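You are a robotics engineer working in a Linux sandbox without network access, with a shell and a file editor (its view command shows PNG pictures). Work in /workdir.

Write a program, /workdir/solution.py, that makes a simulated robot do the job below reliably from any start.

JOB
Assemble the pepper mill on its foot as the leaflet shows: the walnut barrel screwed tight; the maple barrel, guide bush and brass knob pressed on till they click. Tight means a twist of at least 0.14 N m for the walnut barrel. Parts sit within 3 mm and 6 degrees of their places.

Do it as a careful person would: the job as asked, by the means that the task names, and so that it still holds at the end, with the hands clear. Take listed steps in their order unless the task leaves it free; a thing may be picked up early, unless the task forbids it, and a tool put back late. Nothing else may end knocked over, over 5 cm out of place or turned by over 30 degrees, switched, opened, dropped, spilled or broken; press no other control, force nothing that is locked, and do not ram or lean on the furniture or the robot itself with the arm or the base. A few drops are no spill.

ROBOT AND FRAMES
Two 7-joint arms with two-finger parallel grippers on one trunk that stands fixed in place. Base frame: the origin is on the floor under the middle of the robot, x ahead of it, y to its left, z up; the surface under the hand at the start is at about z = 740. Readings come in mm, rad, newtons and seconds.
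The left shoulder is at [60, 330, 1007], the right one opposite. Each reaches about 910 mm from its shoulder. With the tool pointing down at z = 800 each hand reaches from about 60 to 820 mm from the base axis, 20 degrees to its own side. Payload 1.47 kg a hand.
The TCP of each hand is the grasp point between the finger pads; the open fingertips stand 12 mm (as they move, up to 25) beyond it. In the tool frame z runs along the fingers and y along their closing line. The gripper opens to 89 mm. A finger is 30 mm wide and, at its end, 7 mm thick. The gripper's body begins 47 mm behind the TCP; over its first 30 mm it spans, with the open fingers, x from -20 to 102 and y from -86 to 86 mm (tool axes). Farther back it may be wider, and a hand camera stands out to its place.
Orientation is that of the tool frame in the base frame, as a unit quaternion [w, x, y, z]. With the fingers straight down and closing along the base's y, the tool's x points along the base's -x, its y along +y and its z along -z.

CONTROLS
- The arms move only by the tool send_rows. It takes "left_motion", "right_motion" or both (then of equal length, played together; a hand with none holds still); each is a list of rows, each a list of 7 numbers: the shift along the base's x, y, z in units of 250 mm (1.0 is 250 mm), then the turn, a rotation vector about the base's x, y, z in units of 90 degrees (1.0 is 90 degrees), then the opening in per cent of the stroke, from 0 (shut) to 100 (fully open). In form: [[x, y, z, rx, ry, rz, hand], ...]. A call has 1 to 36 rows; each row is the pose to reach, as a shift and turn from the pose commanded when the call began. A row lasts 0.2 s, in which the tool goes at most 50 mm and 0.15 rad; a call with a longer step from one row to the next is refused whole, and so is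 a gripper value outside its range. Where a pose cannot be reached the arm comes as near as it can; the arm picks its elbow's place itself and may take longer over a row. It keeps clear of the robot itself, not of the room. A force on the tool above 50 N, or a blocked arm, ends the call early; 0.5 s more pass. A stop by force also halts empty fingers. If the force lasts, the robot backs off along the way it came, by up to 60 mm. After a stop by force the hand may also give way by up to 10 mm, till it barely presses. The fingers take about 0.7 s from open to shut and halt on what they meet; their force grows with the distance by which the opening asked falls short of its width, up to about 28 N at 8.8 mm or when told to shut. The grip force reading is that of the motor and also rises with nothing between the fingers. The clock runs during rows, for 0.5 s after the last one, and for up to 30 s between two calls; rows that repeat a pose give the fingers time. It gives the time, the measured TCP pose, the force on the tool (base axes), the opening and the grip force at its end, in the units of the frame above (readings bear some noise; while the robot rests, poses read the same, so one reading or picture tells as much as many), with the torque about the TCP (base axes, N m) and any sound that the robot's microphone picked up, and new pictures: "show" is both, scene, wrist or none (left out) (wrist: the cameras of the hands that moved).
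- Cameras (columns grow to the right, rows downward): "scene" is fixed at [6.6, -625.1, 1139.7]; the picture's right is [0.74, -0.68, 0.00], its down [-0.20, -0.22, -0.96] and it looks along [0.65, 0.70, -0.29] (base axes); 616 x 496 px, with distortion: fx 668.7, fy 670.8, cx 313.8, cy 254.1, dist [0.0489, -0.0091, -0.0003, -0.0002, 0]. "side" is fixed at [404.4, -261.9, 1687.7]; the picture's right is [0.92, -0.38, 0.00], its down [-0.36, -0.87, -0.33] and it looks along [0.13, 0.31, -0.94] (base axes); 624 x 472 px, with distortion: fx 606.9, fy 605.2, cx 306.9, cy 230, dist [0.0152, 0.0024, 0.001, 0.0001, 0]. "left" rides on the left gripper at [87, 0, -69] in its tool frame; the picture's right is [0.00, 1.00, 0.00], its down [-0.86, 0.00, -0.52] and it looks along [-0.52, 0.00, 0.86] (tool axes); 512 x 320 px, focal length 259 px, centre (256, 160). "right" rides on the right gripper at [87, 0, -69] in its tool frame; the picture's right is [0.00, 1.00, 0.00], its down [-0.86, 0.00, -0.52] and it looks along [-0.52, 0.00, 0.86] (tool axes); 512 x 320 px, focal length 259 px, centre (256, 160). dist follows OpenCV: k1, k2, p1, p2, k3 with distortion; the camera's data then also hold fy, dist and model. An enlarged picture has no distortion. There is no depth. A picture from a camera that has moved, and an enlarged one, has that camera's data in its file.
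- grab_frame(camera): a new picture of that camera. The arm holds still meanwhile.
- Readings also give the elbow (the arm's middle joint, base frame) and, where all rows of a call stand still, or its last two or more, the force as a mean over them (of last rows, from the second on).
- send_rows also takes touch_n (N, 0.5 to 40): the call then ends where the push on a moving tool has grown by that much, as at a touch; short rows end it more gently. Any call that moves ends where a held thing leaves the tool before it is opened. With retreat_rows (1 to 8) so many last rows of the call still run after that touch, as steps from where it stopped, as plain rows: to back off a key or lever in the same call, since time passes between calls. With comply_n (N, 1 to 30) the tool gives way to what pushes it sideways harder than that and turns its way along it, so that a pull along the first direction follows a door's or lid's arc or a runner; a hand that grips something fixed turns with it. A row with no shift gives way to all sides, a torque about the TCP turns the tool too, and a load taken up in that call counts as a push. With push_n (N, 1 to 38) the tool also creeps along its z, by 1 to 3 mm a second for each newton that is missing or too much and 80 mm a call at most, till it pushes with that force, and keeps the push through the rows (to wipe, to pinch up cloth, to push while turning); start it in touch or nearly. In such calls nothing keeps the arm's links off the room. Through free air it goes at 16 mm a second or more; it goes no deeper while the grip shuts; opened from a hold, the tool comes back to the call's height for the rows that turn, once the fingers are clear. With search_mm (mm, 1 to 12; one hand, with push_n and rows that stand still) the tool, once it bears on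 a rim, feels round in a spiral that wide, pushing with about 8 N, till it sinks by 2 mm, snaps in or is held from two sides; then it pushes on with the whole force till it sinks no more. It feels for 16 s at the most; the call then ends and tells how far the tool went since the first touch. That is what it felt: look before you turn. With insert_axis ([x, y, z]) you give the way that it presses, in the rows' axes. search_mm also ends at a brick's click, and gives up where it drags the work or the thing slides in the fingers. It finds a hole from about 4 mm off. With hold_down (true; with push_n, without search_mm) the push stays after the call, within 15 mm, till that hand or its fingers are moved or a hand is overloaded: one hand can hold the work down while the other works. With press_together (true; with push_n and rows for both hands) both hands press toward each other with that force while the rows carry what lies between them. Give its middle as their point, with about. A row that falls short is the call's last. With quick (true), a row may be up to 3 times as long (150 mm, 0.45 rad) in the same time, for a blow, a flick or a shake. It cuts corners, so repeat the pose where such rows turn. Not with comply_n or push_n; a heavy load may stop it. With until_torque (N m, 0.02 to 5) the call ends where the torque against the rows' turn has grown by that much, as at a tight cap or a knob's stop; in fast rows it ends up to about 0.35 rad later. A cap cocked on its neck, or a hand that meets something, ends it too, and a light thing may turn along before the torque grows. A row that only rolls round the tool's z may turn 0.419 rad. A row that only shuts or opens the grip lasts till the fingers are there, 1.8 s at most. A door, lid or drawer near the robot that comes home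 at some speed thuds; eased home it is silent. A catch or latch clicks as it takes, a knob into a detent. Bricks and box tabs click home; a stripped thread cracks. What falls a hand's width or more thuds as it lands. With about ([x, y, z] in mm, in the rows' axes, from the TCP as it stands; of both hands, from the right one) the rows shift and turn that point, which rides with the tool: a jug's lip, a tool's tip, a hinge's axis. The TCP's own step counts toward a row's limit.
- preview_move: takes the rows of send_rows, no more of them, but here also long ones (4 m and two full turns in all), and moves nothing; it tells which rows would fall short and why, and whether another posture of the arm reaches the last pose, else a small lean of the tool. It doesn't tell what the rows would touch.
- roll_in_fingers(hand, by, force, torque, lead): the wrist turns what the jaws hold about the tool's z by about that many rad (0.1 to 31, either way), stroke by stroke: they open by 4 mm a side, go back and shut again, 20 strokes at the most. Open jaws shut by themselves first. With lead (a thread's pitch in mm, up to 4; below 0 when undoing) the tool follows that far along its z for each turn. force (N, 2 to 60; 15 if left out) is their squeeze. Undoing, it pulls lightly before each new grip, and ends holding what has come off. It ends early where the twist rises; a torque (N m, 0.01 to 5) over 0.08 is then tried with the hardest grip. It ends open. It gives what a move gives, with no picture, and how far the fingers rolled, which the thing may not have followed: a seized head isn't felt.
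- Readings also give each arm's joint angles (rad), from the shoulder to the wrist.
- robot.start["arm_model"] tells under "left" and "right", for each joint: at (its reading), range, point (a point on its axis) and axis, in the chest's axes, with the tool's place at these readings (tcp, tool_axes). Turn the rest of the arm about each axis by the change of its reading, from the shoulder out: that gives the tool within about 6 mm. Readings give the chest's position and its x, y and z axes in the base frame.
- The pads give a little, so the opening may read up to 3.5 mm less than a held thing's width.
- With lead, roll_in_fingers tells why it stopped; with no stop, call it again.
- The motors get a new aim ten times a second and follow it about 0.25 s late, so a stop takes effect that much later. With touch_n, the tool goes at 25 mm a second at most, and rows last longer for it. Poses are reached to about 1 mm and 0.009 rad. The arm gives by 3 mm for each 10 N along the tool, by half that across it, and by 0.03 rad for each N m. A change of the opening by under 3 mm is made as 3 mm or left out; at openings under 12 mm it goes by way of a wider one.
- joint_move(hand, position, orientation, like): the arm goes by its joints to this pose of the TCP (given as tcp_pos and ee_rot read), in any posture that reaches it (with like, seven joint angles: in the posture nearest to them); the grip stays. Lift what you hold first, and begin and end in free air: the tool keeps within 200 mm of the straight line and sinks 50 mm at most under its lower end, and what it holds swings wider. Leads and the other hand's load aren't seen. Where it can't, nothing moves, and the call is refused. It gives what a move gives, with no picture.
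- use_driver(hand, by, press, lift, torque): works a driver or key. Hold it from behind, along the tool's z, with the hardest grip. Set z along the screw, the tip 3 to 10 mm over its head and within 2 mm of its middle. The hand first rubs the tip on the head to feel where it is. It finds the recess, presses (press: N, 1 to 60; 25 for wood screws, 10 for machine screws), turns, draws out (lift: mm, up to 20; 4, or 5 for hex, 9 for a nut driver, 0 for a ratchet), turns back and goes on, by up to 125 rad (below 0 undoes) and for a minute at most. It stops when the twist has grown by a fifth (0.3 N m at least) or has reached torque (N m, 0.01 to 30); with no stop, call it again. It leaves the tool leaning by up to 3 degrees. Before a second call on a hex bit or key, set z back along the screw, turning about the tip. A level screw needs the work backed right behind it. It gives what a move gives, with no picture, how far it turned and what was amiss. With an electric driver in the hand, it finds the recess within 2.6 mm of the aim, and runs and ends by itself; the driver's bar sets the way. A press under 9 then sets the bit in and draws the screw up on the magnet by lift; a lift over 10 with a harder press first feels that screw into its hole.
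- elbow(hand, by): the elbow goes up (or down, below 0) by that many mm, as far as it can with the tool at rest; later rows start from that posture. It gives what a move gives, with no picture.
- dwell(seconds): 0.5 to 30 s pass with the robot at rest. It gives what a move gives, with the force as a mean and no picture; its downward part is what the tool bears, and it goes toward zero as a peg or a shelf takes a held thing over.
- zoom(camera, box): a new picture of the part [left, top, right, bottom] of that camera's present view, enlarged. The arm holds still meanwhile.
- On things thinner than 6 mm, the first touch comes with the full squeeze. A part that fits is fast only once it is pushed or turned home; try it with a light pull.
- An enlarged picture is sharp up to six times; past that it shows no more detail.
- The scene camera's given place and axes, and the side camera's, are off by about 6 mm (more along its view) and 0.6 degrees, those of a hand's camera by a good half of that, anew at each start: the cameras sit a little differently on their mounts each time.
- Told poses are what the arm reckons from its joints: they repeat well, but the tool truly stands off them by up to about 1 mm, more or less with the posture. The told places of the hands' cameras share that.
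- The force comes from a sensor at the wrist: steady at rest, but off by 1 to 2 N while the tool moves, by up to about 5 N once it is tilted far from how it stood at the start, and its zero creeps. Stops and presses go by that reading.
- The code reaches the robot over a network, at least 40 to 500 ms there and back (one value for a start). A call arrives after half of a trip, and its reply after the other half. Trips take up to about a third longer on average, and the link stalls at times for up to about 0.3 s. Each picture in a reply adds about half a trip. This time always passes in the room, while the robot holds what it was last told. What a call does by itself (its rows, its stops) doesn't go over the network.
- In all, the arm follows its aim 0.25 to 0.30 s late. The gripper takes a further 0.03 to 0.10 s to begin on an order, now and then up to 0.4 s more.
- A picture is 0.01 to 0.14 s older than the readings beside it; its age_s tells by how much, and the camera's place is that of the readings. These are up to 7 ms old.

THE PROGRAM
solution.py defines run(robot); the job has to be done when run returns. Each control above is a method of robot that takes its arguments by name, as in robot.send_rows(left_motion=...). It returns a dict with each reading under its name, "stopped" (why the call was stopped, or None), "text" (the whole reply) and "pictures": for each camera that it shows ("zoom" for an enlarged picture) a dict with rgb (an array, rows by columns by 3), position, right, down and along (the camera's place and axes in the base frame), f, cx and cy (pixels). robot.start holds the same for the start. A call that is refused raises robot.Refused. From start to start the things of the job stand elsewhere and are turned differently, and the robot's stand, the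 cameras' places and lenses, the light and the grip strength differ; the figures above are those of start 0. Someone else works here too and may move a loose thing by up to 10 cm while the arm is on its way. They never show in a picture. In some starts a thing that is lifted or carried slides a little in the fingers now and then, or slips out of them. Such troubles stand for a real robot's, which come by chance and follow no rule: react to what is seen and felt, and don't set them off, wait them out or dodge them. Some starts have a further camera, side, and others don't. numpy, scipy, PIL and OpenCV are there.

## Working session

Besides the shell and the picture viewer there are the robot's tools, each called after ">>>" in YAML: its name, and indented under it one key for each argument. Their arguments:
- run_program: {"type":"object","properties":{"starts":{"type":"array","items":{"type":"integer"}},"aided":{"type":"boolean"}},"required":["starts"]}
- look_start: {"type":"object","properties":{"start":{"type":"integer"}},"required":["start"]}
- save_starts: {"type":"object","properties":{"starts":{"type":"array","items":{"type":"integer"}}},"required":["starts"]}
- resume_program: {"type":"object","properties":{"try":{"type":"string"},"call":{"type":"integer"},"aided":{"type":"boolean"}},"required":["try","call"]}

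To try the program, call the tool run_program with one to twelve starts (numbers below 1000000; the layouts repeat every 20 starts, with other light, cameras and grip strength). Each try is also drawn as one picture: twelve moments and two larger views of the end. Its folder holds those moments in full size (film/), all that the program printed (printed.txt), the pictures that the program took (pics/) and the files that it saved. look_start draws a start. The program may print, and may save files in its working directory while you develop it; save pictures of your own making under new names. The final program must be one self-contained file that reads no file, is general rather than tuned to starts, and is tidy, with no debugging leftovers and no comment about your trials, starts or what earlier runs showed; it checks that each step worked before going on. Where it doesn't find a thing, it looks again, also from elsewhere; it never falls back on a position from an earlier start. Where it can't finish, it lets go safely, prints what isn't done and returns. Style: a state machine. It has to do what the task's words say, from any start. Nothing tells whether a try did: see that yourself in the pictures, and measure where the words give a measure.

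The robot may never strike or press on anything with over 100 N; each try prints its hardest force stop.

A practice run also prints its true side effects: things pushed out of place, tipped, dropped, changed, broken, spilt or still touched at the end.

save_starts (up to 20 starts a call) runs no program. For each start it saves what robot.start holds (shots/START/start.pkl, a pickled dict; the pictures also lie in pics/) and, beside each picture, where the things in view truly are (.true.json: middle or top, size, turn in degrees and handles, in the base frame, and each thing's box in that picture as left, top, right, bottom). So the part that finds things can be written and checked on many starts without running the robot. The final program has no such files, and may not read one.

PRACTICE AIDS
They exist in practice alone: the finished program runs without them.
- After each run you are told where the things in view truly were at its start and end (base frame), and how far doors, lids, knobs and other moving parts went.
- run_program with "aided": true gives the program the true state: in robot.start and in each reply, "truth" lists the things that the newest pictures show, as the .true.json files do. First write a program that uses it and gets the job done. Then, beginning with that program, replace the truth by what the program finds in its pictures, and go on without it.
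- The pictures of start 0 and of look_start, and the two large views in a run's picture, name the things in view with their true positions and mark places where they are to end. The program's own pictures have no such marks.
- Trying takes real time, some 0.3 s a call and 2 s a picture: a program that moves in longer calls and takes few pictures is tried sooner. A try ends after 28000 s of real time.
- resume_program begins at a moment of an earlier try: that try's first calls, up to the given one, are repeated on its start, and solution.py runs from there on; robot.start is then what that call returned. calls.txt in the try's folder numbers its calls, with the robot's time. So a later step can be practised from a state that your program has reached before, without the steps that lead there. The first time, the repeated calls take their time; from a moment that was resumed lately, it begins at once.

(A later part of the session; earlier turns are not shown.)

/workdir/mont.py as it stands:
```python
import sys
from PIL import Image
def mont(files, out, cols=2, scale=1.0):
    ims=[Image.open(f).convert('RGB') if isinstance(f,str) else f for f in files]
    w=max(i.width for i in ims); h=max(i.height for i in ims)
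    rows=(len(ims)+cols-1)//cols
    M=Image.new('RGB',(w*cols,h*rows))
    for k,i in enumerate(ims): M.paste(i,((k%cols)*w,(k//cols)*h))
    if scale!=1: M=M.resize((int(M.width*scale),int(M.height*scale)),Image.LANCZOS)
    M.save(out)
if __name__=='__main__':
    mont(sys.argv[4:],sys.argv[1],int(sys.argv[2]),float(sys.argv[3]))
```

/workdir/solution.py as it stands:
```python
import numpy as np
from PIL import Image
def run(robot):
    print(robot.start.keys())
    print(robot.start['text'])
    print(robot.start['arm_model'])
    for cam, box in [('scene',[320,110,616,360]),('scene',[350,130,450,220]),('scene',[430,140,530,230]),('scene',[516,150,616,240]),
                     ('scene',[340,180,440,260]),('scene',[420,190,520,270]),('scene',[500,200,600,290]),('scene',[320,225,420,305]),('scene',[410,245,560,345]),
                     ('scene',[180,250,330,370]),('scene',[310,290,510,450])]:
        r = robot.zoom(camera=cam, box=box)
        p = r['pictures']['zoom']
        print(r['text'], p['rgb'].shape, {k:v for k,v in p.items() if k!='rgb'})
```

View /workdir/tmp/a.png

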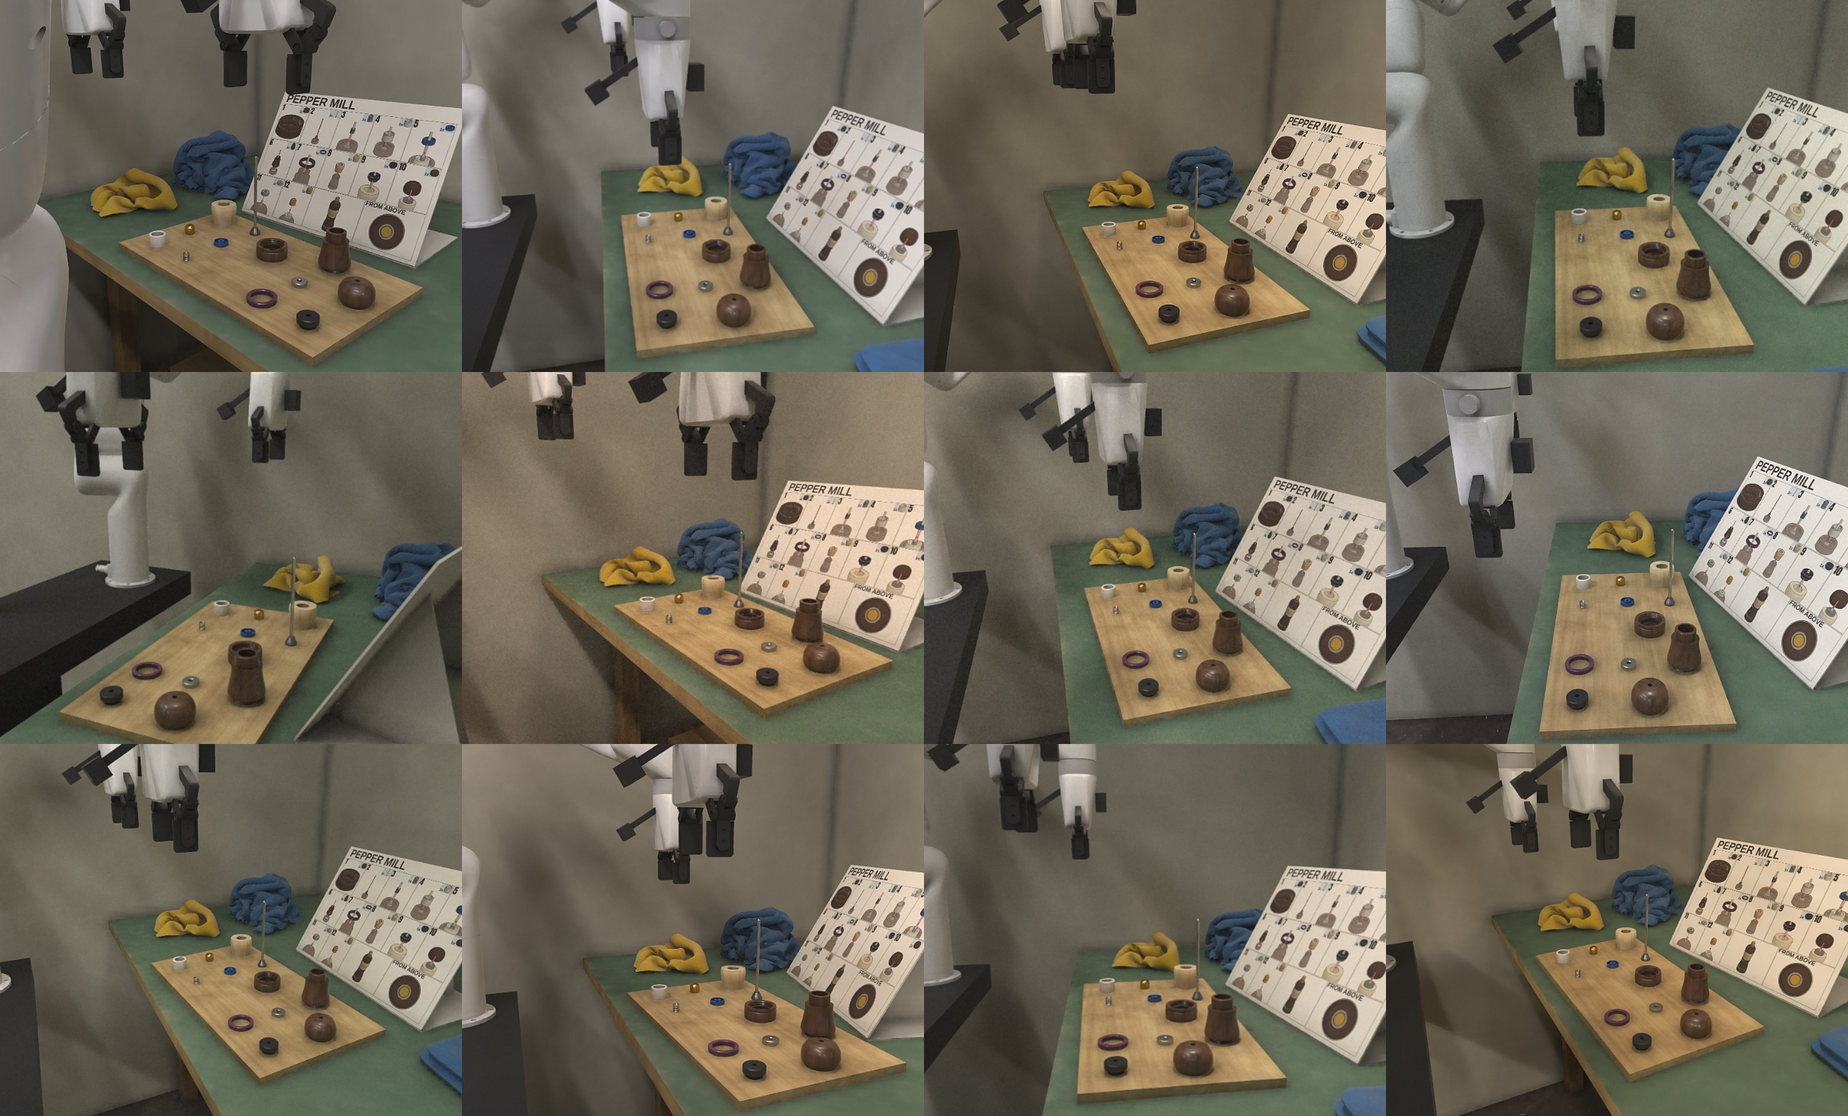

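View /workdir/tmp/b.png

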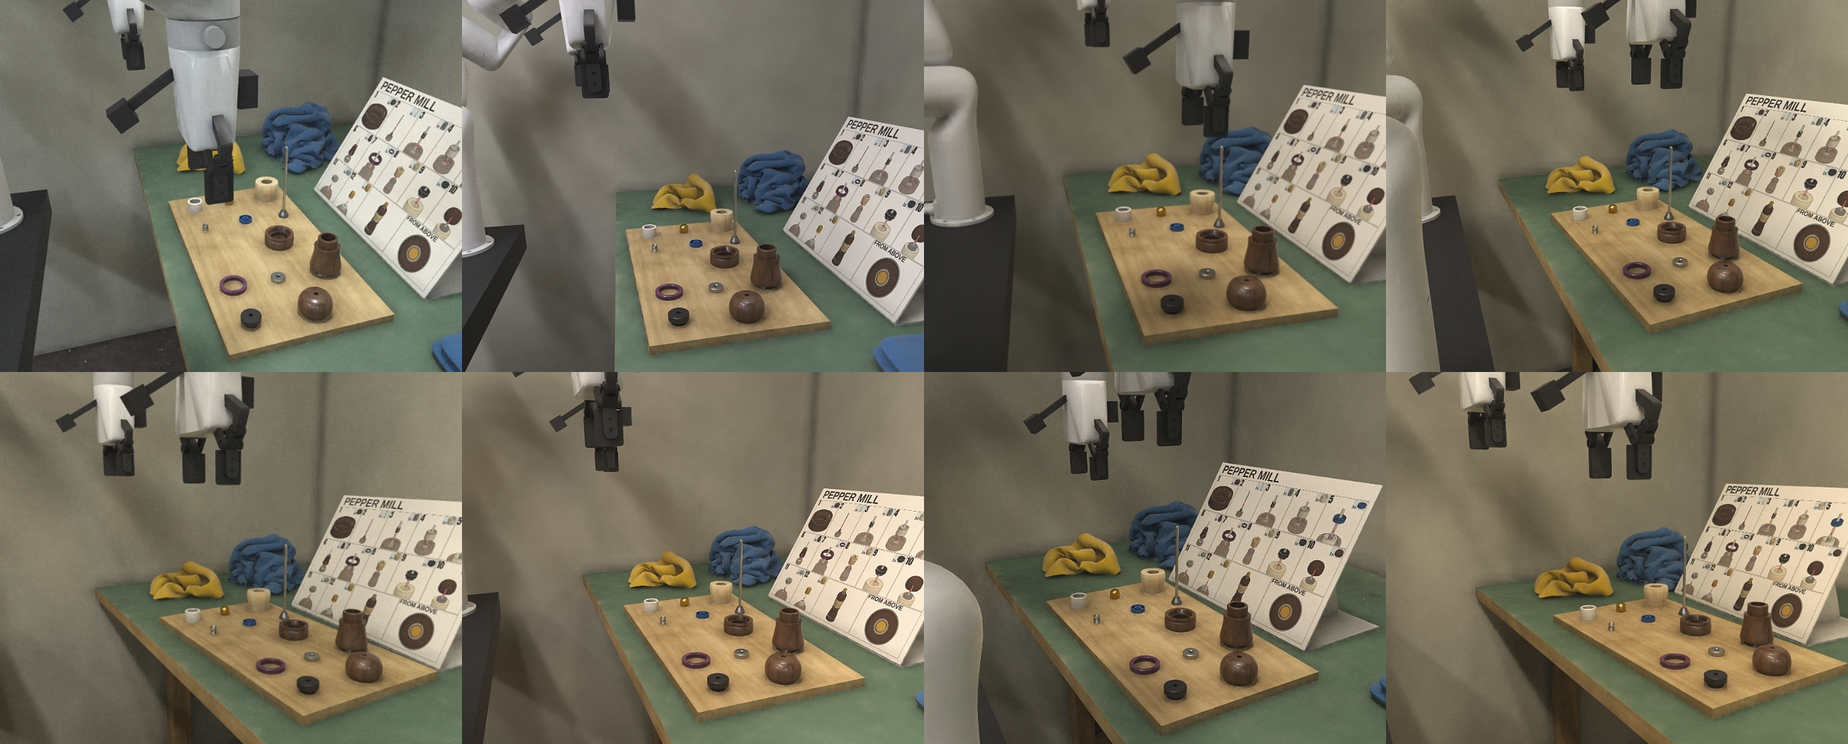

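```bash
cd /workdir; python3 - <<'EOF'
import json,pickle,glob,numpy as np
for s in range(20):
    T={}
    for f in glob.glob(f'shots/{s}/pics/*.true.json'):
        for t in json.load(open(f))['things']: T[t['name']]=t
    st=pickle.load(open(f'shots/{s}/start.pkl','rb'))
    b=T['assembly board']
    if s==1: print(T['mill foot'], T['grinder shaft'], b)
    print(s, len(st['pictures']), st['left_tcp_pos'], st['right_tcp_pos'], st['right_ee_rot'], st['pictures']['scene']['position'], 'board', b['centre'], b['yaw'])
    a=np.radians(b['yaw']+90); R=np.array([[np.cos(a),np.sin(a)],[-np.sin(a),np.cos(a)]])
    out=[]
    for n,t in sorted(T.items()):
        if n=='assembly board': continue
        p=R@(np.array(t['centre'][:2])-b['centre'][:2])
        out.append(f"{n.split()[0][:4]} {p[0]:.0f},{p[1]:.0f},{t['centre'][2]-b['centre'][2]:.0f}")
    print('    ',' | '.join(out))
EOF
```

```text
0 4 [375.7, 109.7, 1086.7] [406.6, -221.6, 1091.6] [0.0, 0.0, 1.0, 0.0] [   6.6 -625.1 1139.7] board [570.0, -45.0, 747.0] -90.0
     blue 5,100,11 | bras -5,185,16 | coil -85,90,14 | dome 20,-195,24 | grin 90,95,83 | guid -85,-190,15 | mapl 85,185,28 | mill 40,0,19 | purp -85,-100,11 | ring -85,180,18 | stee -5,-105,11 | waln 85,-105,41
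{'name': 'mill foot', 'centre': [560.0, 5.0, 766.0], 'size': [57.0, 57.0, 24.0], 'yaw': -90.0, 'tilt': 0, 'foot_top_z': [754.0, 778.0], 'box': [113, 145, 150, 178]} {'name': 'grinder shaft', 'centre': [610.0, 100.0, 830.0], 'size': [22.0, 22.0, 167.0], 'yaw': -90.0, 'tilt': 0, 'foot_top_z': [747.0, 914.0], 'box': [164, 176, 195, 246]} {'name': 'assembly board', 'centre': [520.0, 5.0, 747.0], 'size': [480.0, 270.0, 14.0], 'yaw': -90.0, 'tilt': 0, 'foot_top_z': [740.0, 754.0], 'box': [0, 58, 265, 198]}
1 4 [400.4, 231.6, 1094.2] [447.2, -118.6, 1016.6] [0.0, 0.001, 1.0, 0.0] [ 360.  -763.2 1190.2] board [520.0, 5.0, 747.0] -90.0
     blue 5,100,11 | bras -5,185,16 | coil -85,90,14 | dome 20,-195,24 | grin 90,95,83 | guid -85,-190,15 | leaf 324,-26,126 | mapl 85,185,28 | mill 40,0,19 | purp -85,-100,11 | ring -85,180,18 | stee -5,-105,11 | waln 85,-105,41 | yell 25,455,15
2 4 [397.1, 236.3, 1092.7] [388.4, -47.1, 1103.2] [0.002, 0.0, 1.0, -0.001] [ 264.6 -642.9 1129.4] board [570.0, 105.0, 747.0] -90.0
     blue 5,100,11 | bras -5,185,16 | coil -85,90,14 | dome 20,-195,24 | grin 90,95,83 | guid -85,-190,15 | mapl 85,185,28 | mill 40,0,19 | purp -85,-100,11 | ring -85,180,18 | stee -5,-105,11 | waln 85,-105,41
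3 4 [378.8, 264.5, 1087.2] [388.4, -52.2, 1056.5] [0.0, 0.001, 1.0, -0.001] [ 351.2 -664.2 1197.7] board [470.0, 105.0, 747.0] -90.0
     blue 5,100,11 | bras -5,185,16 | coil -85,90,14 | dome 20,-195,24 | grin 90,95,83 | guid -85,-190,15 | mapl 85,185,28 | mill 40,0,19 | purp -85,-100,11 | ring -85,180,18 | stee -5,-105,11 | waln 85,-105,41
4 4 [455.9, 252.8, 1072.5] [368.6, -132.1, 1078.5] [0.0, 0.0, 1.0, 0.0] [ 789.7 -701.2 1126.7] board [470.0, 5.0, 747.0] -90.0
     blue 5,100,11 | bras -5,185,16 | coil -85,90,14 | dome 20,-195,24 | grin 90,95,83 | guid -85,-190,15 | mapl 85,185,28 | mill 40,0,19 | purp -85,-100,11 | ring -85,180,18 | stee -5,-105,11 | waln 85,-105,41 | yell 25,455,15
5 4 [376.5, 269.6, 1102.8] [443.5, -132.1, 1055.9] [0.0, 0.0, 1.0, -0.001] [ 109.1 -582.6 1070.2] board [620.0, 55.0, 747.0] -90.0
     blue 5,100,11 | bras -5,185,16 | coil -85,90,14 | dome 20,-195,24 | grin 90,95,83 | guid -85,-190,15 | mapl 85,185,28 | mill 40,0,19 | purp -85,-100,11 | ring -85,180,18 | stee -5,-105,11 | waln 85,-105,41
6 4 [413.9, 207.7, 1073.5] [449.9, -110.0, 1053.0] [0.0, 0.001, 1.0, 0.0] [ 327.4 -761.4 1195.8] board [546.0, 5.0, 747.0] -89.0
     blue 5,100,11 | bras -5,185,16 | coil -84,89,14 | dome 21,-195,24 | grin 90,95,83 | guid -84,-191,15 | mapl 85,185,28 | mill 40,0,19 | purp -85,-101,11 | ring -85,180,18 | stee -5,-105,11 | waln 85,-106,41 | yell 7,455,15
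7 4 [395.7, 239.7, 1059.5] [439.2, -145.9, 1007.9] [0.0, 0.0, 1.0, 0.0] [ 576.6 -738.7 1228.2] board [620.0, 5.0, 747.0] -90.0
     blue 5,100,11 | bras -5,185,16 | coil -85,90,14 | dome 20,-195,24 | grin 90,95,83 | guid -85,-190,15 | mapl 85,185,28 | mill 40,0,19 | purp -85,-100,11 | ring -85,180,18 | stee -5,-105,11 | waln 85,-105,41 | yell 25,455,15
8 4 [385.0, 256.0, 1091.1] [380.8, -91.8, 1102.2] [0.0, 0.001, 1.0, 0.0] [ 206.  -661.1 1190.1] board [579.0, 52.0, 747.0] -85.0
     blue 5,100,11 | bras -6,185,16 | coil -85,90,14 | dome 20,-194,24 | grin 90,96,83 | guid -85,-190,15 | mapl 84,185,28 | mill 39,1,19 | purp -85,-100,11 | ring -86,180,18 | stee -5,-105,11 | waln 85,-105,41
9 4 [460.8, 286.0, 995.4] [385.1, -69.5, 1057.4] [-0.001, 0.0, 1.0, 0.0] [ 151.4 -653.1 1060.3] board [523.0, 101.0, 747.0] -86.0
     blue 6,100,11 | bras -4,186,16 | coil -85,91,14 | dome 18,-195,24 | grin 91,95,83 | guid -86,-189,15 | leaf 315,40,126 | mapl 86,184,28 | mill 40,0,19 | purp -86,-99,11 | ring -84,181,18 | stee -6,-105,11 | waln 84,-105,41 | yell 54,456,15
10 4 [428.5, 174.8, 1039.5] [361.0, -150.4, 1085.1] [-0.001, 0.0, 1.0, 0.0] [ 464.1 -845.2 1047.3] board [562.0, -50.0, 747.0] -89.0
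     blue 5,100,11 | bras -5,185,16 | coil -85,91,14 | dome 20,-195,24 | grin 90,94,83 | guid -85,-190,15 | mapl 85,185,28 | mill 40,0,19 | purp -86,-100,11 | ring -85,181,18 | stee -6,-105,11 | waln 84,-105,41 | yell 41,459,15
11 4 [421.0, 192.9, 1025.6] [430.0, -171.9, 1078.4] [0.001, 0.001, 1.0, 0.0] [ 183.2 -750.2 1195.6] board [561.0, -45.0, 747.0] -89.0
     blue 6,101,11 | bras -5,185,16 | coil -84,90,14 | dome 20,-194,24 | grin 91,95,83 | guid -85,-190,15 | mapl 85,186,28 | mill 40,0,19 | purp -85,-100,11 | ring -85,181,18 | stee -5,-105,11 | waln 85,-105,41 | yell 42,454,15
12 4 [389.4, 251.4, 1085.4] [433.9, -160.7, 1022.7] [0.0, 0.0, 1.0, 0.0] [ 325.5 -653.2 1255.8] board [577.0, 53.0, 747.0] -89.0
     blue 4,100,11 | bras -7,185,16 | coil -85,90,14 | dome 21,-194,24 | grin 89,95,83 | guid -84,-191,15 | mapl 83,186,28 | mill 40,0,19 | purp -85,-101,11 | ring -87,180,18 | stee -5,-105,11 | waln 85,-105,41
13 4 [351.7, 302.2, 1099.3] [387.4, -55.8, 1098.7] [0.0, 0.0, 1.0, 0.0] [ 412.7 -689.4 1121.5] board [561.0, 105.0, 747.0] -87.0
     blue 5,100,11 | bras -5,185,16 | coil -85,91,14 | dome 19,-195,24 | grin 90,94,83 | guid -86,-190,15 | mapl 85,185,28 | mill 39,-0,19 | purp -85,-100,11 | ring -85,180,18 | stee -5,-105,11 | waln 85,-106,41
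14 4 [344.8, 185.0, 1104.8] [446.9, -119.0, 997.2] [-0.001, 0.001, 1.0, 0.0] [ 220.4 -768.5 1100.7] board [470.0, 5.0, 747.0] -90.0
     blue 5,100,11 | bras -5,185,16 | coil -85,90,14 | dome 20,-195,24 | grin 90,95,83 | guid -85,-190,15 | leaf 296,48,126 | mapl 85,185,28 | mill 40,0,19 | purp -85,-100,11 | ring -85,180,18 | stee -5,-105,11 | waln 85,-105,41
15 4 [413.8, 208.0, 1036.9] [438.3, -148.9, 1065.0] [0.001, 0.001, 1.0, 0.0] [ 126.7 -768.4 1101.6] board [492.0, -47.0, 747.0] -88.0
     blue 6,100,11 | bras -4,184,16 | coil -84,90,14 | dome 19,-196,24 | grin 91,94,83 | guid -86,-190,15 | leaf 285,-41,126 | mapl 86,184,28 | mill 40,-0,19 | purp -86,-100,11 | ring -84,180,18 | stee -6,-105,11 | waln 84,-106,41 | yell 19,457,15
16 4 [416.5, 202.2, 1064.6] [426.1, -179.6, 1056.8] [0.001, -0.001, 1.0, 0.0] [ 166.9 -699.3 1051.7] board [630.0, -43.0, 747.0] -88.0
     blue 5,100,11 | bras -5,185,16 | coil -85,90,14 | dome 19,-195,24 | grin 90,95,83 | guid -86,-190,15 | mapl 85,184,28 | mill 40,-0,19 | purp -86,-100,11 | ring -84,180,18 | stee -6,-105,11 | waln 84,-105,41 | yell 31,452,15
17 4 [414.6, 205.8, 1065.2] [345.0, -184.7, 1104.6] [0.0, 0.0, 1.0, 0.0] [ 246.4 -776.2 1074.2] board [570.0, -45.0, 747.0] -90.0
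     blue 5,100,11 | bras -5,185,16 | coil -85,90,14 | dome 20,-195,24 | grin 90,95,83 | guid -85,-190,15 | mapl 85,185,28 | mill 40,0,19 | purp -85,-100,11 | ring -85,180,18 | stee -5,-105,11 | waln 85,-105,41 | yell 25,455,15
18 4 [410.2, 214.6, 1022.6] [385.9, -68.3, 1100.3] [0.0, 0.001, 1.0, 0.0] [  70.9 -647.9 1135. ] board [470.0, 55.0, 747.0] -90.0
     blue 5,100,11 | bras -5,185,16 | coil -85,90,14 | dome 20,-195,24 | grin 90,95,83 | guid -85,-190,15 | leaf 266,44,126 | mapl 85,185,28 | mill 40,0,19 | purp -85,-100,11 | ring -85,180,18 | stee -5,-105,11 | waln 85,-105,41 | yell 25,455,15
19 4 [359.5, 153.2, 1093.0] [445.1, -126.4, 1048.0] [0.0, 0.001, 1.0, 0.0] [ 123.7 -679.2 1059.6] board [640.0, 5.0, 747.0] -88.0
     blue 5,100,11 | bras -4,185,16 | coil -84,91,14 | dome 19,-195,24 | grin 90,95,83 | guid -86,-189,15 | mapl 87,185,28 | mill 40,-0,19 | purp -86,-99,11 | ring -84,181,18 | stee -6,-105,11 | waln 84,-105,41
```

>>> look_start:
  start: 3

```text
time: 0.0
left_tcp_pos: [378.8, 264.5, 1087.2]
left_ee_rot: [0.001, -0.001, 1.0, 0.0]
left_wrist_force: [0.0, 0.0, 0.0]
left_ft_torque: [0.0, 0.0, 0.0]
left_opening: 88.8
left_grip_force: 0.0
left_joint angles: [1.436, -0.871, -0.754, 2.135, -0.557, 1.696, -2.327]
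left_elbow: [69.0, 532.0, 1225.0]
right_tcp_pos: [388.4, -52.2, 1056.5]
right_ee_rot: [0.0, 0.001, 1.0, -0.001]
right_wrist_force: [0.0, 0.0, 0.0]
right_ft_torque: [0.0, 0.0, 0.0]
right_opening: 88.8
right_grip_force: 0.1
right_joint angles: [0.63, -0.168, 0.066, 1.963, 0.01, 1.346, -2.447]
right_elbow: [59.8, -324.9, 1305.0]
chest position: [0.1, -0.1, 1007.1]
chest axes: [[1.0, 0.0, 0.0], [0.0, 1.0, 0.0], [0.0, 0.0, 1.0]]
pictures: runs/003_start3/pics/000_scene.png, runs/003_start3/pics/000_right.png, runs/003_start3/pics/000_left.png, runs/003_start3/pics/000_side.png
```

```bash
cd /workdir; python3 mont.py tmp/a.png 2 1.2 runs/003_start3/pics/000_{scene,side,left,right}.png; python3 - <<'EOF'
import json,pickle,glob,numpy as np
for s in (1,9,14,15,18):
    T={}
    for f in glob.glob(f'shots/{s}/pics/*.true.json'):
        for t in json.load(open(f))['things']: T[t['name']]=t
    for n in T:
        if n[:4] in('leaf','yell'): print(s,T[n])
EOF
```

```text
1 {'name': 'yellow cloth', 'centre': [545.0, 460.0, 762.0], 'corners': [[605.0, 360.0, 748.0], [608.0, 547.0, 741.0], [483.0, 538.0, 760.0], [439.0, 419.0, 744.0]], 'top_z': 818.0, 'own_corners': [[488.0, 520.0, 741.0], [439.0, 419.0, 744.0], [624.0, 459.0, 741.0], [588.0, 572.0, 741.0]], 'lies_open': 0.24, 'box': [319, 93, 439, 194]}
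1 {'name': 'leaflet', 'centre': [844.0, -21.0, 873.0], 'size': [420.0, 193.0, 265.0], 'yaw': -84.0, 'tilt': 0, 'foot_top_z': [740.0, 1005.0], 'box': [25, 220, 243, 320]}
9 {'name': 'yellow cloth', 'centre': [545.0, 560.0, 762.0], 'corners': [[605.0, 460.0, 748.0], [608.0, 647.0, 741.0], [483.0, 638.0, 760.0], [439.0, 519.0, 744.0]], 'top_z': 818.0, 'own_corners': [[488.0, 620.0, 741.0], [439.0, 519.0, 744.0], [624.0, 559.0, 741.0], [588.0, 672.0, 741.0]], 'lies_open': 0.24, 'box': [369, 68, 512, 207]}
9 {'name': 'leaflet', 'centre': [834.0, 163.0, 873.0], 'size': [420.0, 193.0, 265.0], 'yaw': -103.0, 'tilt': 0, 'foot_top_z': [740.0, 1005.0], 'box': [30, 224, 310, 320]}
14 {'name': 'leaflet', 'centre': [766.0, 53.0, 873.0], 'size': [420.0, 193.0, 265.0], 'yaw': -88.0, 'tilt': 0, 'foot_top_z': [740.0, 1005.0], 'box': [92, 215, 298, 320]}
15 {'name': 'yellow cloth', 'centre': [495.0, 410.0, 762.0], 'corners': [[555.0, 310.0, 748.0], [558.0, 497.0, 741.0], [433.0, 488.0, 760.0], [389.0, 369.0, 744.0]], 'top_z': 818.0, 'own_corners': [[438.0, 470.0, 741.0], [389.0, 369.0, 744.0], [573.0, 409.0, 741.0], [538.0, 522.0, 741.0]], 'lies_open': 0.24, 'box': [317, 59, 466, 187]}
15 {'name': 'leaflet', 'centre': [778.0, -78.0, 873.0], 'size': [420.0, 193.0, 265.0], 'yaw': -88.0, 'tilt': 0, 'foot_top_z': [740.0, 1005.0], 'box': [0, 219, 225, 320]}
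18 {'name': 'leaflet', 'centre': [736.0, 99.0, 873.0], 'size': [420.0, 193.0, 265.0], 'yaw': -88.0, 'tilt': 0, 'foot_top_z': [740.0, 1005.0], 'box': [33, 209, 319, 320]}
18 {'name': 'yellow cloth', 'centre': [495.0, 510.0, 762.0], 'corners': [[555.0, 410.0, 748.0], [557.0, 597.0, 741.0], [433.0, 588.0, 760.0], [389.0, 469.0, 744.0]], 'top_z': 818.0, 'own_corners': [[438.0, 570.0, 741.0], [389.0, 469.0, 744.0], [573.0, 510.0, 741.0], [537.0, 622.0, 741.0]], 'lies_open': 0.24, 'box': [374, 63, 512, 195]}
```

View /workdir/tmp/a.png

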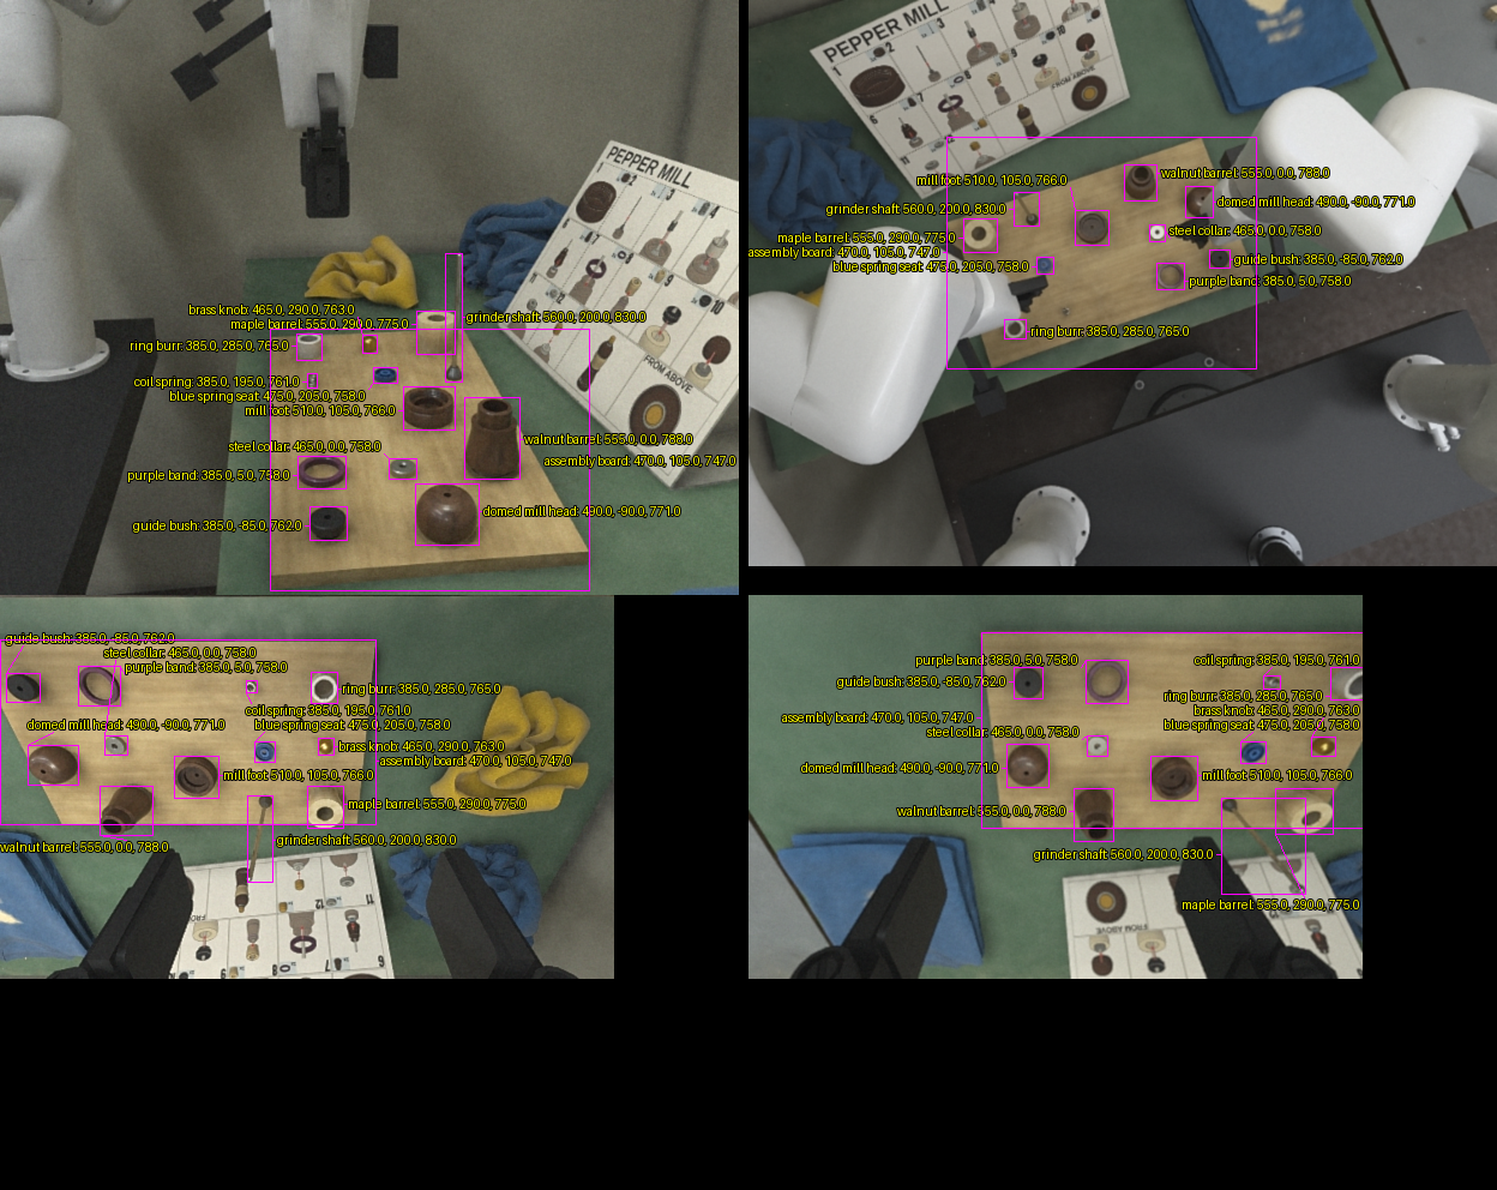

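```bash
cd /workdir; cat > lib0.py <<'EOF'
import numpy as np, pickle
from scipy.spatial.transform import Rotation as Rot
from PIL import Image
np.set_printoptions(precision=2, suppress=True, linewidth=200)
R0=np.diag([-1.,1,-1])
def att(az,tilt):
    return Rot.from_euler('z',az,degrees=True).as_matrix()@Rot.from_euler('y',-tilt,degrees=True).as_matrix()@R0
class B:
    def __init__(s,robot):
        s.r=robot; s.st=dict(robot.start); s.truth={}; s.grip={h:(100. if robot.start[h+'_opening']>85 else 0.) for h in('left','right')}; s.upd(robot.start); s.log=[]
    def upd(s,r):
        for k,v in r.items():
            if v is not None or k=='stopped': s.st[k]=v
        t=r.get('truth')
        if t:
            if isinstance(t,dict): t=t.get('things',t)
            for x in t: s.truth[x['name']]=x
        return r
    def pos(s,h): return np.array(s.st[h+'_tcp_pos'],float)
    def R(s,h):
        w,x,y,z=s.st[h+'_ee_rot']; return Rot.from_quat([x,y,z,w]).as_matrix()
    def rep(s,h,tag=''):
        st=s.st; print(tag,h,'t',st['time'],s.pos(h),'F',st[h+'_wrist_force'],'T',st[h+'_ft_torque'],'op',st[h+'_opening'],'gf',st[h+'_grip_force'],'stop',st['stopped'], [l for l in st['text'].split('\n') if not l.startswith(('left_','right_','time','chest'))])
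    def move(s,h,p=None,R=None,g=None,step=35,astep=0.12,hold=0,show='none',**kw):
        p0,Ra=s.pos(h),s.R(h)
        d=np.zeros(3) if p is None else np.array(p,float)-p0
        rv=np.zeros(3) if R is None else Rot.from_matrix(R@Ra.T).as_rotvec()
        if g is not None: s.grip[h]=float(g)
        n=int(max(1,np.ceil(np.linalg.norm(d)/step),np.ceil(np.linalg.norm(rv)/astep)))
        n=min(n,36-hold)
        rows=[list(d*(i/n)/250)+list(rv*(i/n)/(np.pi/2))+[s.grip[h]] for i in range(1,n+1)]
        rows+= [rows[-1]]*hold
        rows=[[float(v) for v in r] for r in rows]
        if show!='none': kw['show']=show
        return s.upd(s.r.send_rows(**{h+'_motion':rows},**kw))
    def goto(s,h,p,R=None,**kw):
        s.move(h,p,R,**kw)
        for i in range(2):
            if np.linalg.norm(s.pos(h)-p)<0.3: break
            s.move(h,p,R)
    def grab(s,cam,tag=''):
        r=s.upd(s.r.grab_frame(camera=cam)); p=r['pictures'][cam]; s.keep(p,cam,tag); return p
    def keep(s,p,cam,tag):
        q=dict(p); q.update(tag=tag,cam=cam,state={k:v for k,v in s.st.items() if k.startswith(('left_','right_'))},truth=dict(s.truth)); s.log.append(q)
    def zoom(s,cam,box,tag=''):
        r=s.upd(s.r.zoom(camera=cam,box=[int(v) for v in box])); p=r['pictures']['zoom']; s.keep(p,cam,tag); return p
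    def camera(s,cam):
        if cam in('left','right'):
            R=s.R(cam); a=np.radians(31.25)
            return dict(position=s.pos(cam)+R@[87,0,-69.5],right=R@[0,1,0],down=R@[-np.cos(a),0,-np.sin(a)],along=R@[-np.sin(a),0,np.cos(a)],f=258.9,cx=256,cy=160,size=(512,320))
        if not hasattr(s,'fixed'): s.fixed={}
        if cam not in s.fixed:
            s.fixed[cam]=s.r.start['pictures'][cam] if cam in s.r.start.get('pictures',{}) else s.grab(cam)
        p=dict(s.fixed[cam]); p['size']=p['rgb'].shape[1::-1]; return p
    def look(s,cam,P,half,tag=''):
        c=s.camera(cam); d=np.array(P)-c['position']; z=d@c['along']
        u=c['cx']+c['f']*(d@c['right'])/z; v=c['cy']+c['f']*(d@c['down'])/z
        W,H=c['size']; hh=min(max(c['f']*half/z,H/12),H/2); hw=hh*W/H
        u=np.clip(u,hw,W-hw); v=np.clip(v,hh,H-hh)
        return s.zoom(cam,[u-hw,v-hh,u+hw,v+hh],tag)
    def save(s,name='log.pkl'): pickle.dump(s.log,open(name,'wb'))
    def T(s,n):
        return np.array([t for k,t in s.truth.items() if n in k][0]['centre'],float)
EOF
cat > e1.py <<'EOF'
def run(robot):
    b=B(robot)
    print(type(robot.start['truth']), str(robot.start['truth'])[:300])
    c=b.camera('scene')
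    # gripper geometry
    P=np.array([480,-150,930.])
    v=P-c['position']; az=np.degrees(np.arctan2(v[1],v[0]))-90
    b.goto('right',P,att(az,0)); b.rep('right')
    b.look('scene',P+[0,0,80],150,'side_open')
    b.look('scene',P+[0,0,20],60,'side_open')
    b.move('right',g=0,hold=3); b.rep('right')
    b.look('scene',P+[0,0,20],60,'side_shut')
    b.grab('right','shut')
    b.goto('right',P,att(az+90,0)); b.rep('right')
    b.look('scene',P+[0,0,80],150,'front_shut')
    for g in (0,30,60,100):
        b.move('right',g=g,hold=3); b.rep('right')
        b.look('scene',P+[0,0,20],70,'front_%d'%g)
    b.goto('right',[400,-250,1050],att(0,0))
    for n in b.truth:
        if n.split()[-1] in('board','cloth','leaflet'): continue
        b.look('scene',b.T(n),40,n)
    b.look('scene',b.T('shaft')+[0,0,70],30,'tip')
    b.look('scene',b.T('shaft')-[0,0,70],30,'cone')
    b.save()
EOF
cat lib0.py e1.py > solution.py
```

```text
(no output)
```

>>> run_program:
  starts: [1]
  aided: true

```text
start 1: the program ran to its end; ended at 29 s after 37 calls; force stops 0; side effects: none; picture: runs/004_start1/film.png
truly, at the start (base frame, mm): mill foot middle [560.0, 5.0, 766.0], turned -90.0 degrees; grinder shaft middle [610.0, 100.0, 830.0], turned -90.0 degrees; coil spring middle [435.0, 95.0, 761.0], turned -90.0 degrees; ring burr middle [435.0, 185.0, 765.0], turned -90.0 degrees; blue spring seat middle [525.0, 105.0, 758.0], turned -90.0 degrees; purple band middle [435.0, -95.0, 758.0], turned -90.0 degrees; domed mill head middle [540.0, -190.0, 771.0], turned -90.0 degrees; steel collar middle [515.0, -100.0, 758.0], turned -90.0 degrees; walnut barrel middle [605.0, -100.0, 788.0], turned -90.0 degrees; maple barrel middle [605.0, 190.0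, 775.0], turned -90.0 degrees; guide bush middle [435.0, -185.0, 762.0], turned -90.0 degrees; brass knob middle [515.0, 190.0, 763.0], turned -90.0 degrees; assembly board middle [520.0, 5.0, 747.0], turned -90.0 degrees; yellow cloth middle [545.0, 460.0, 762.0], its own corners [[488.0, 520.0, 741.0], [439.0, 419.0, 744.0], [624.0, 459.0, 741.0], [588.0, 572.0, 741.0]], 24% lying open; leaflet middle [844.0, -21.0, 873.0], turned -84.0 degrees
truly, at the end (base frame, mm): mill foot middle [560.0, 5.0, 766.0], turned -90.0 degrees; grinder shaft middle [610.0, 100.0, 830.0], turned -90.0 degrees; coil spring middle [435.0, 95.0, 761.0], turned -90.0 degrees; ring burr middle [435.0, 185.0, 765.0], turned -90.0 degrees; blue spring seat middle [525.0, 105.0, 758.0], turned -90.0 degrees; purple band middle [435.0, -95.0, 758.0], turned -90.0 degrees; domed mill head middle [540.0, -190.0, 771.0], turned -90.0 degrees; steel collar middle [515.0, -100.0, 758.0], turned -90.0 degrees; walnut barrel middle [605.0, -100.0, 788.0], turned -90.0 degrees; maple barrel middle [605.0, 190.0, 775.0], turned -90.0 degrees; guide bush middle [435.0, -185.0, 762.0], turned -90.0 degrees; brass knob middle [515.0, 190.0, 763.0], turned -90.0 degrees; assembly board middle [520.0, 5.0, 747.0], turned -90.0 degrees; yellow cloth middle [545.0, 460.0, 762.0], its own corners [[488.0, 520.0, 741.0], [439.0, 419.0, 744.0], [624.0, 459.0, 741.0], [588.0, 572.0, 741.0]], 24% lying open
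<class 'list'> [{'name': 'mill foot', 'centre': [560.0, 5.0, 766.0], 'size': [57.0, 57.0, 24.0], 'yaw': -90.0, 'tilt': 0, 'foot_top_z': [754.0, 778.0]}, {'name': 'grinder shaft', 'centre': [610.0, 100.0, 830.0], 'size': [22.0, 22.0, 167.0], 'yaw': -90.0, 'tilt': 0, 'foot_top_z': [747.0, 914.0]}, {'name': 'coil spr
 right t 3.2 [ 480.1 -150.2  929.3] F [-0.3, 0.2, -0.1] T [-0.03, -0.04, -0.01] op 88.8 gf 0.1 stop None ["right joints allow a turn about the tool's z of: [5.585, -0.524]"]
 right t 5.7 [ 480.1 -149.8  929.6] F [0.0, 0.0, -0.2] T [0.0, 0.0, 0.0] op 0.0 gf 22.6 stop None ["right joints allow a turn about the tool's z of: [5.585, -0.524]"]
 right t 13.2 [ 480.2 -150.3  929.8] F [0.0, -0.1, 0.0] T [0.02, -0.01, 0.0] op 0.0 gf 22.5 stop None ['right hand out of reach, approached as far as the arm can: row 1 (row 1: joint 7 at its end (1 is at the shoulder); short by 0.0 mm and 0.07 rad)', "right joints allow a turn about the tool's z of: [6.109, 0.0]"]
 right t 14.9 [ 480.2 -150.3  929.8] F [-0.1, -0.1, 0.0] T [0.02, -0.01, 0.0] op 0.0 gf 22.8 stop None ["right joints allow a turn about the tool's z of: [6.109, 0.0]"]
 right t 16.8 [ 480.2 -150.3  929.8] F [-0.2, 0.1, 0.0] T [-0.01, -0.03, 0.0] op 26.9 gf 0.2 stop None ["right joints allow a turn about the tool's z of: [6.109, 0.0]"]
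 right t 19.0 [ 480.2 -150.3  929.8] F [-0.2, -0.2, 0.1] T [0.04, -0.03, 0.0] op 52.9 gf 0.0 stop None ["right joints allow a turn about the tool's z of: [6.109, 0.0]"]
 right t 21.1 [ 480.2 -150.3  929.8] F [-0.1, 0.1, 0.3] T [0.0, -0.02, 0.0] op 88.8 gf 0.1 stop None ["right joints allow a turn about the tool's z of: [6.109, 0.0]"]
```

```bash
cd /workdir; ls runs/004_start1 runs/004_start1/pics | grep -v json | tr '\n' ' '; cat runs/004_start1/calls.txt | head -8; P=runs/004_start1/pics; python3 mont.py tmp/a.png 3 1 $(ls $P/*.png | grep -v 000_ | head -9)
```

```text
runs/004_start1: calls.txt film film.png log.pkl pics printed.txt solution.py  runs/004_start1/pics: 000_left.png 000_right.png 000_scene.png 000_side.png 004_zoom.png 005_zoom.png 008_zoom.png 009_right.png 014_zoom.png 016_zoom.png 019_zoom.png 021_zoom.png 023_zoom.png 028_zoom.png 029_zoom.png 030_zoom.png 031_zoom.png 032_zoom.png 033_zoom.png 034_zoom.png 035_zoom.png 036_zoom.png 037_zoom.png 038_zoom.png 039_zoom.png 040_zoom.png 041_zoom.png 1 1.4 s send_rows
2 2.3 s send_rows
3 3.2 s send_rows
4 3.3 s zoom
5 3.5 s zoom
6 5.7 s send_rows
7 5.8 s zoom
8 6.1 s grab_frame
```

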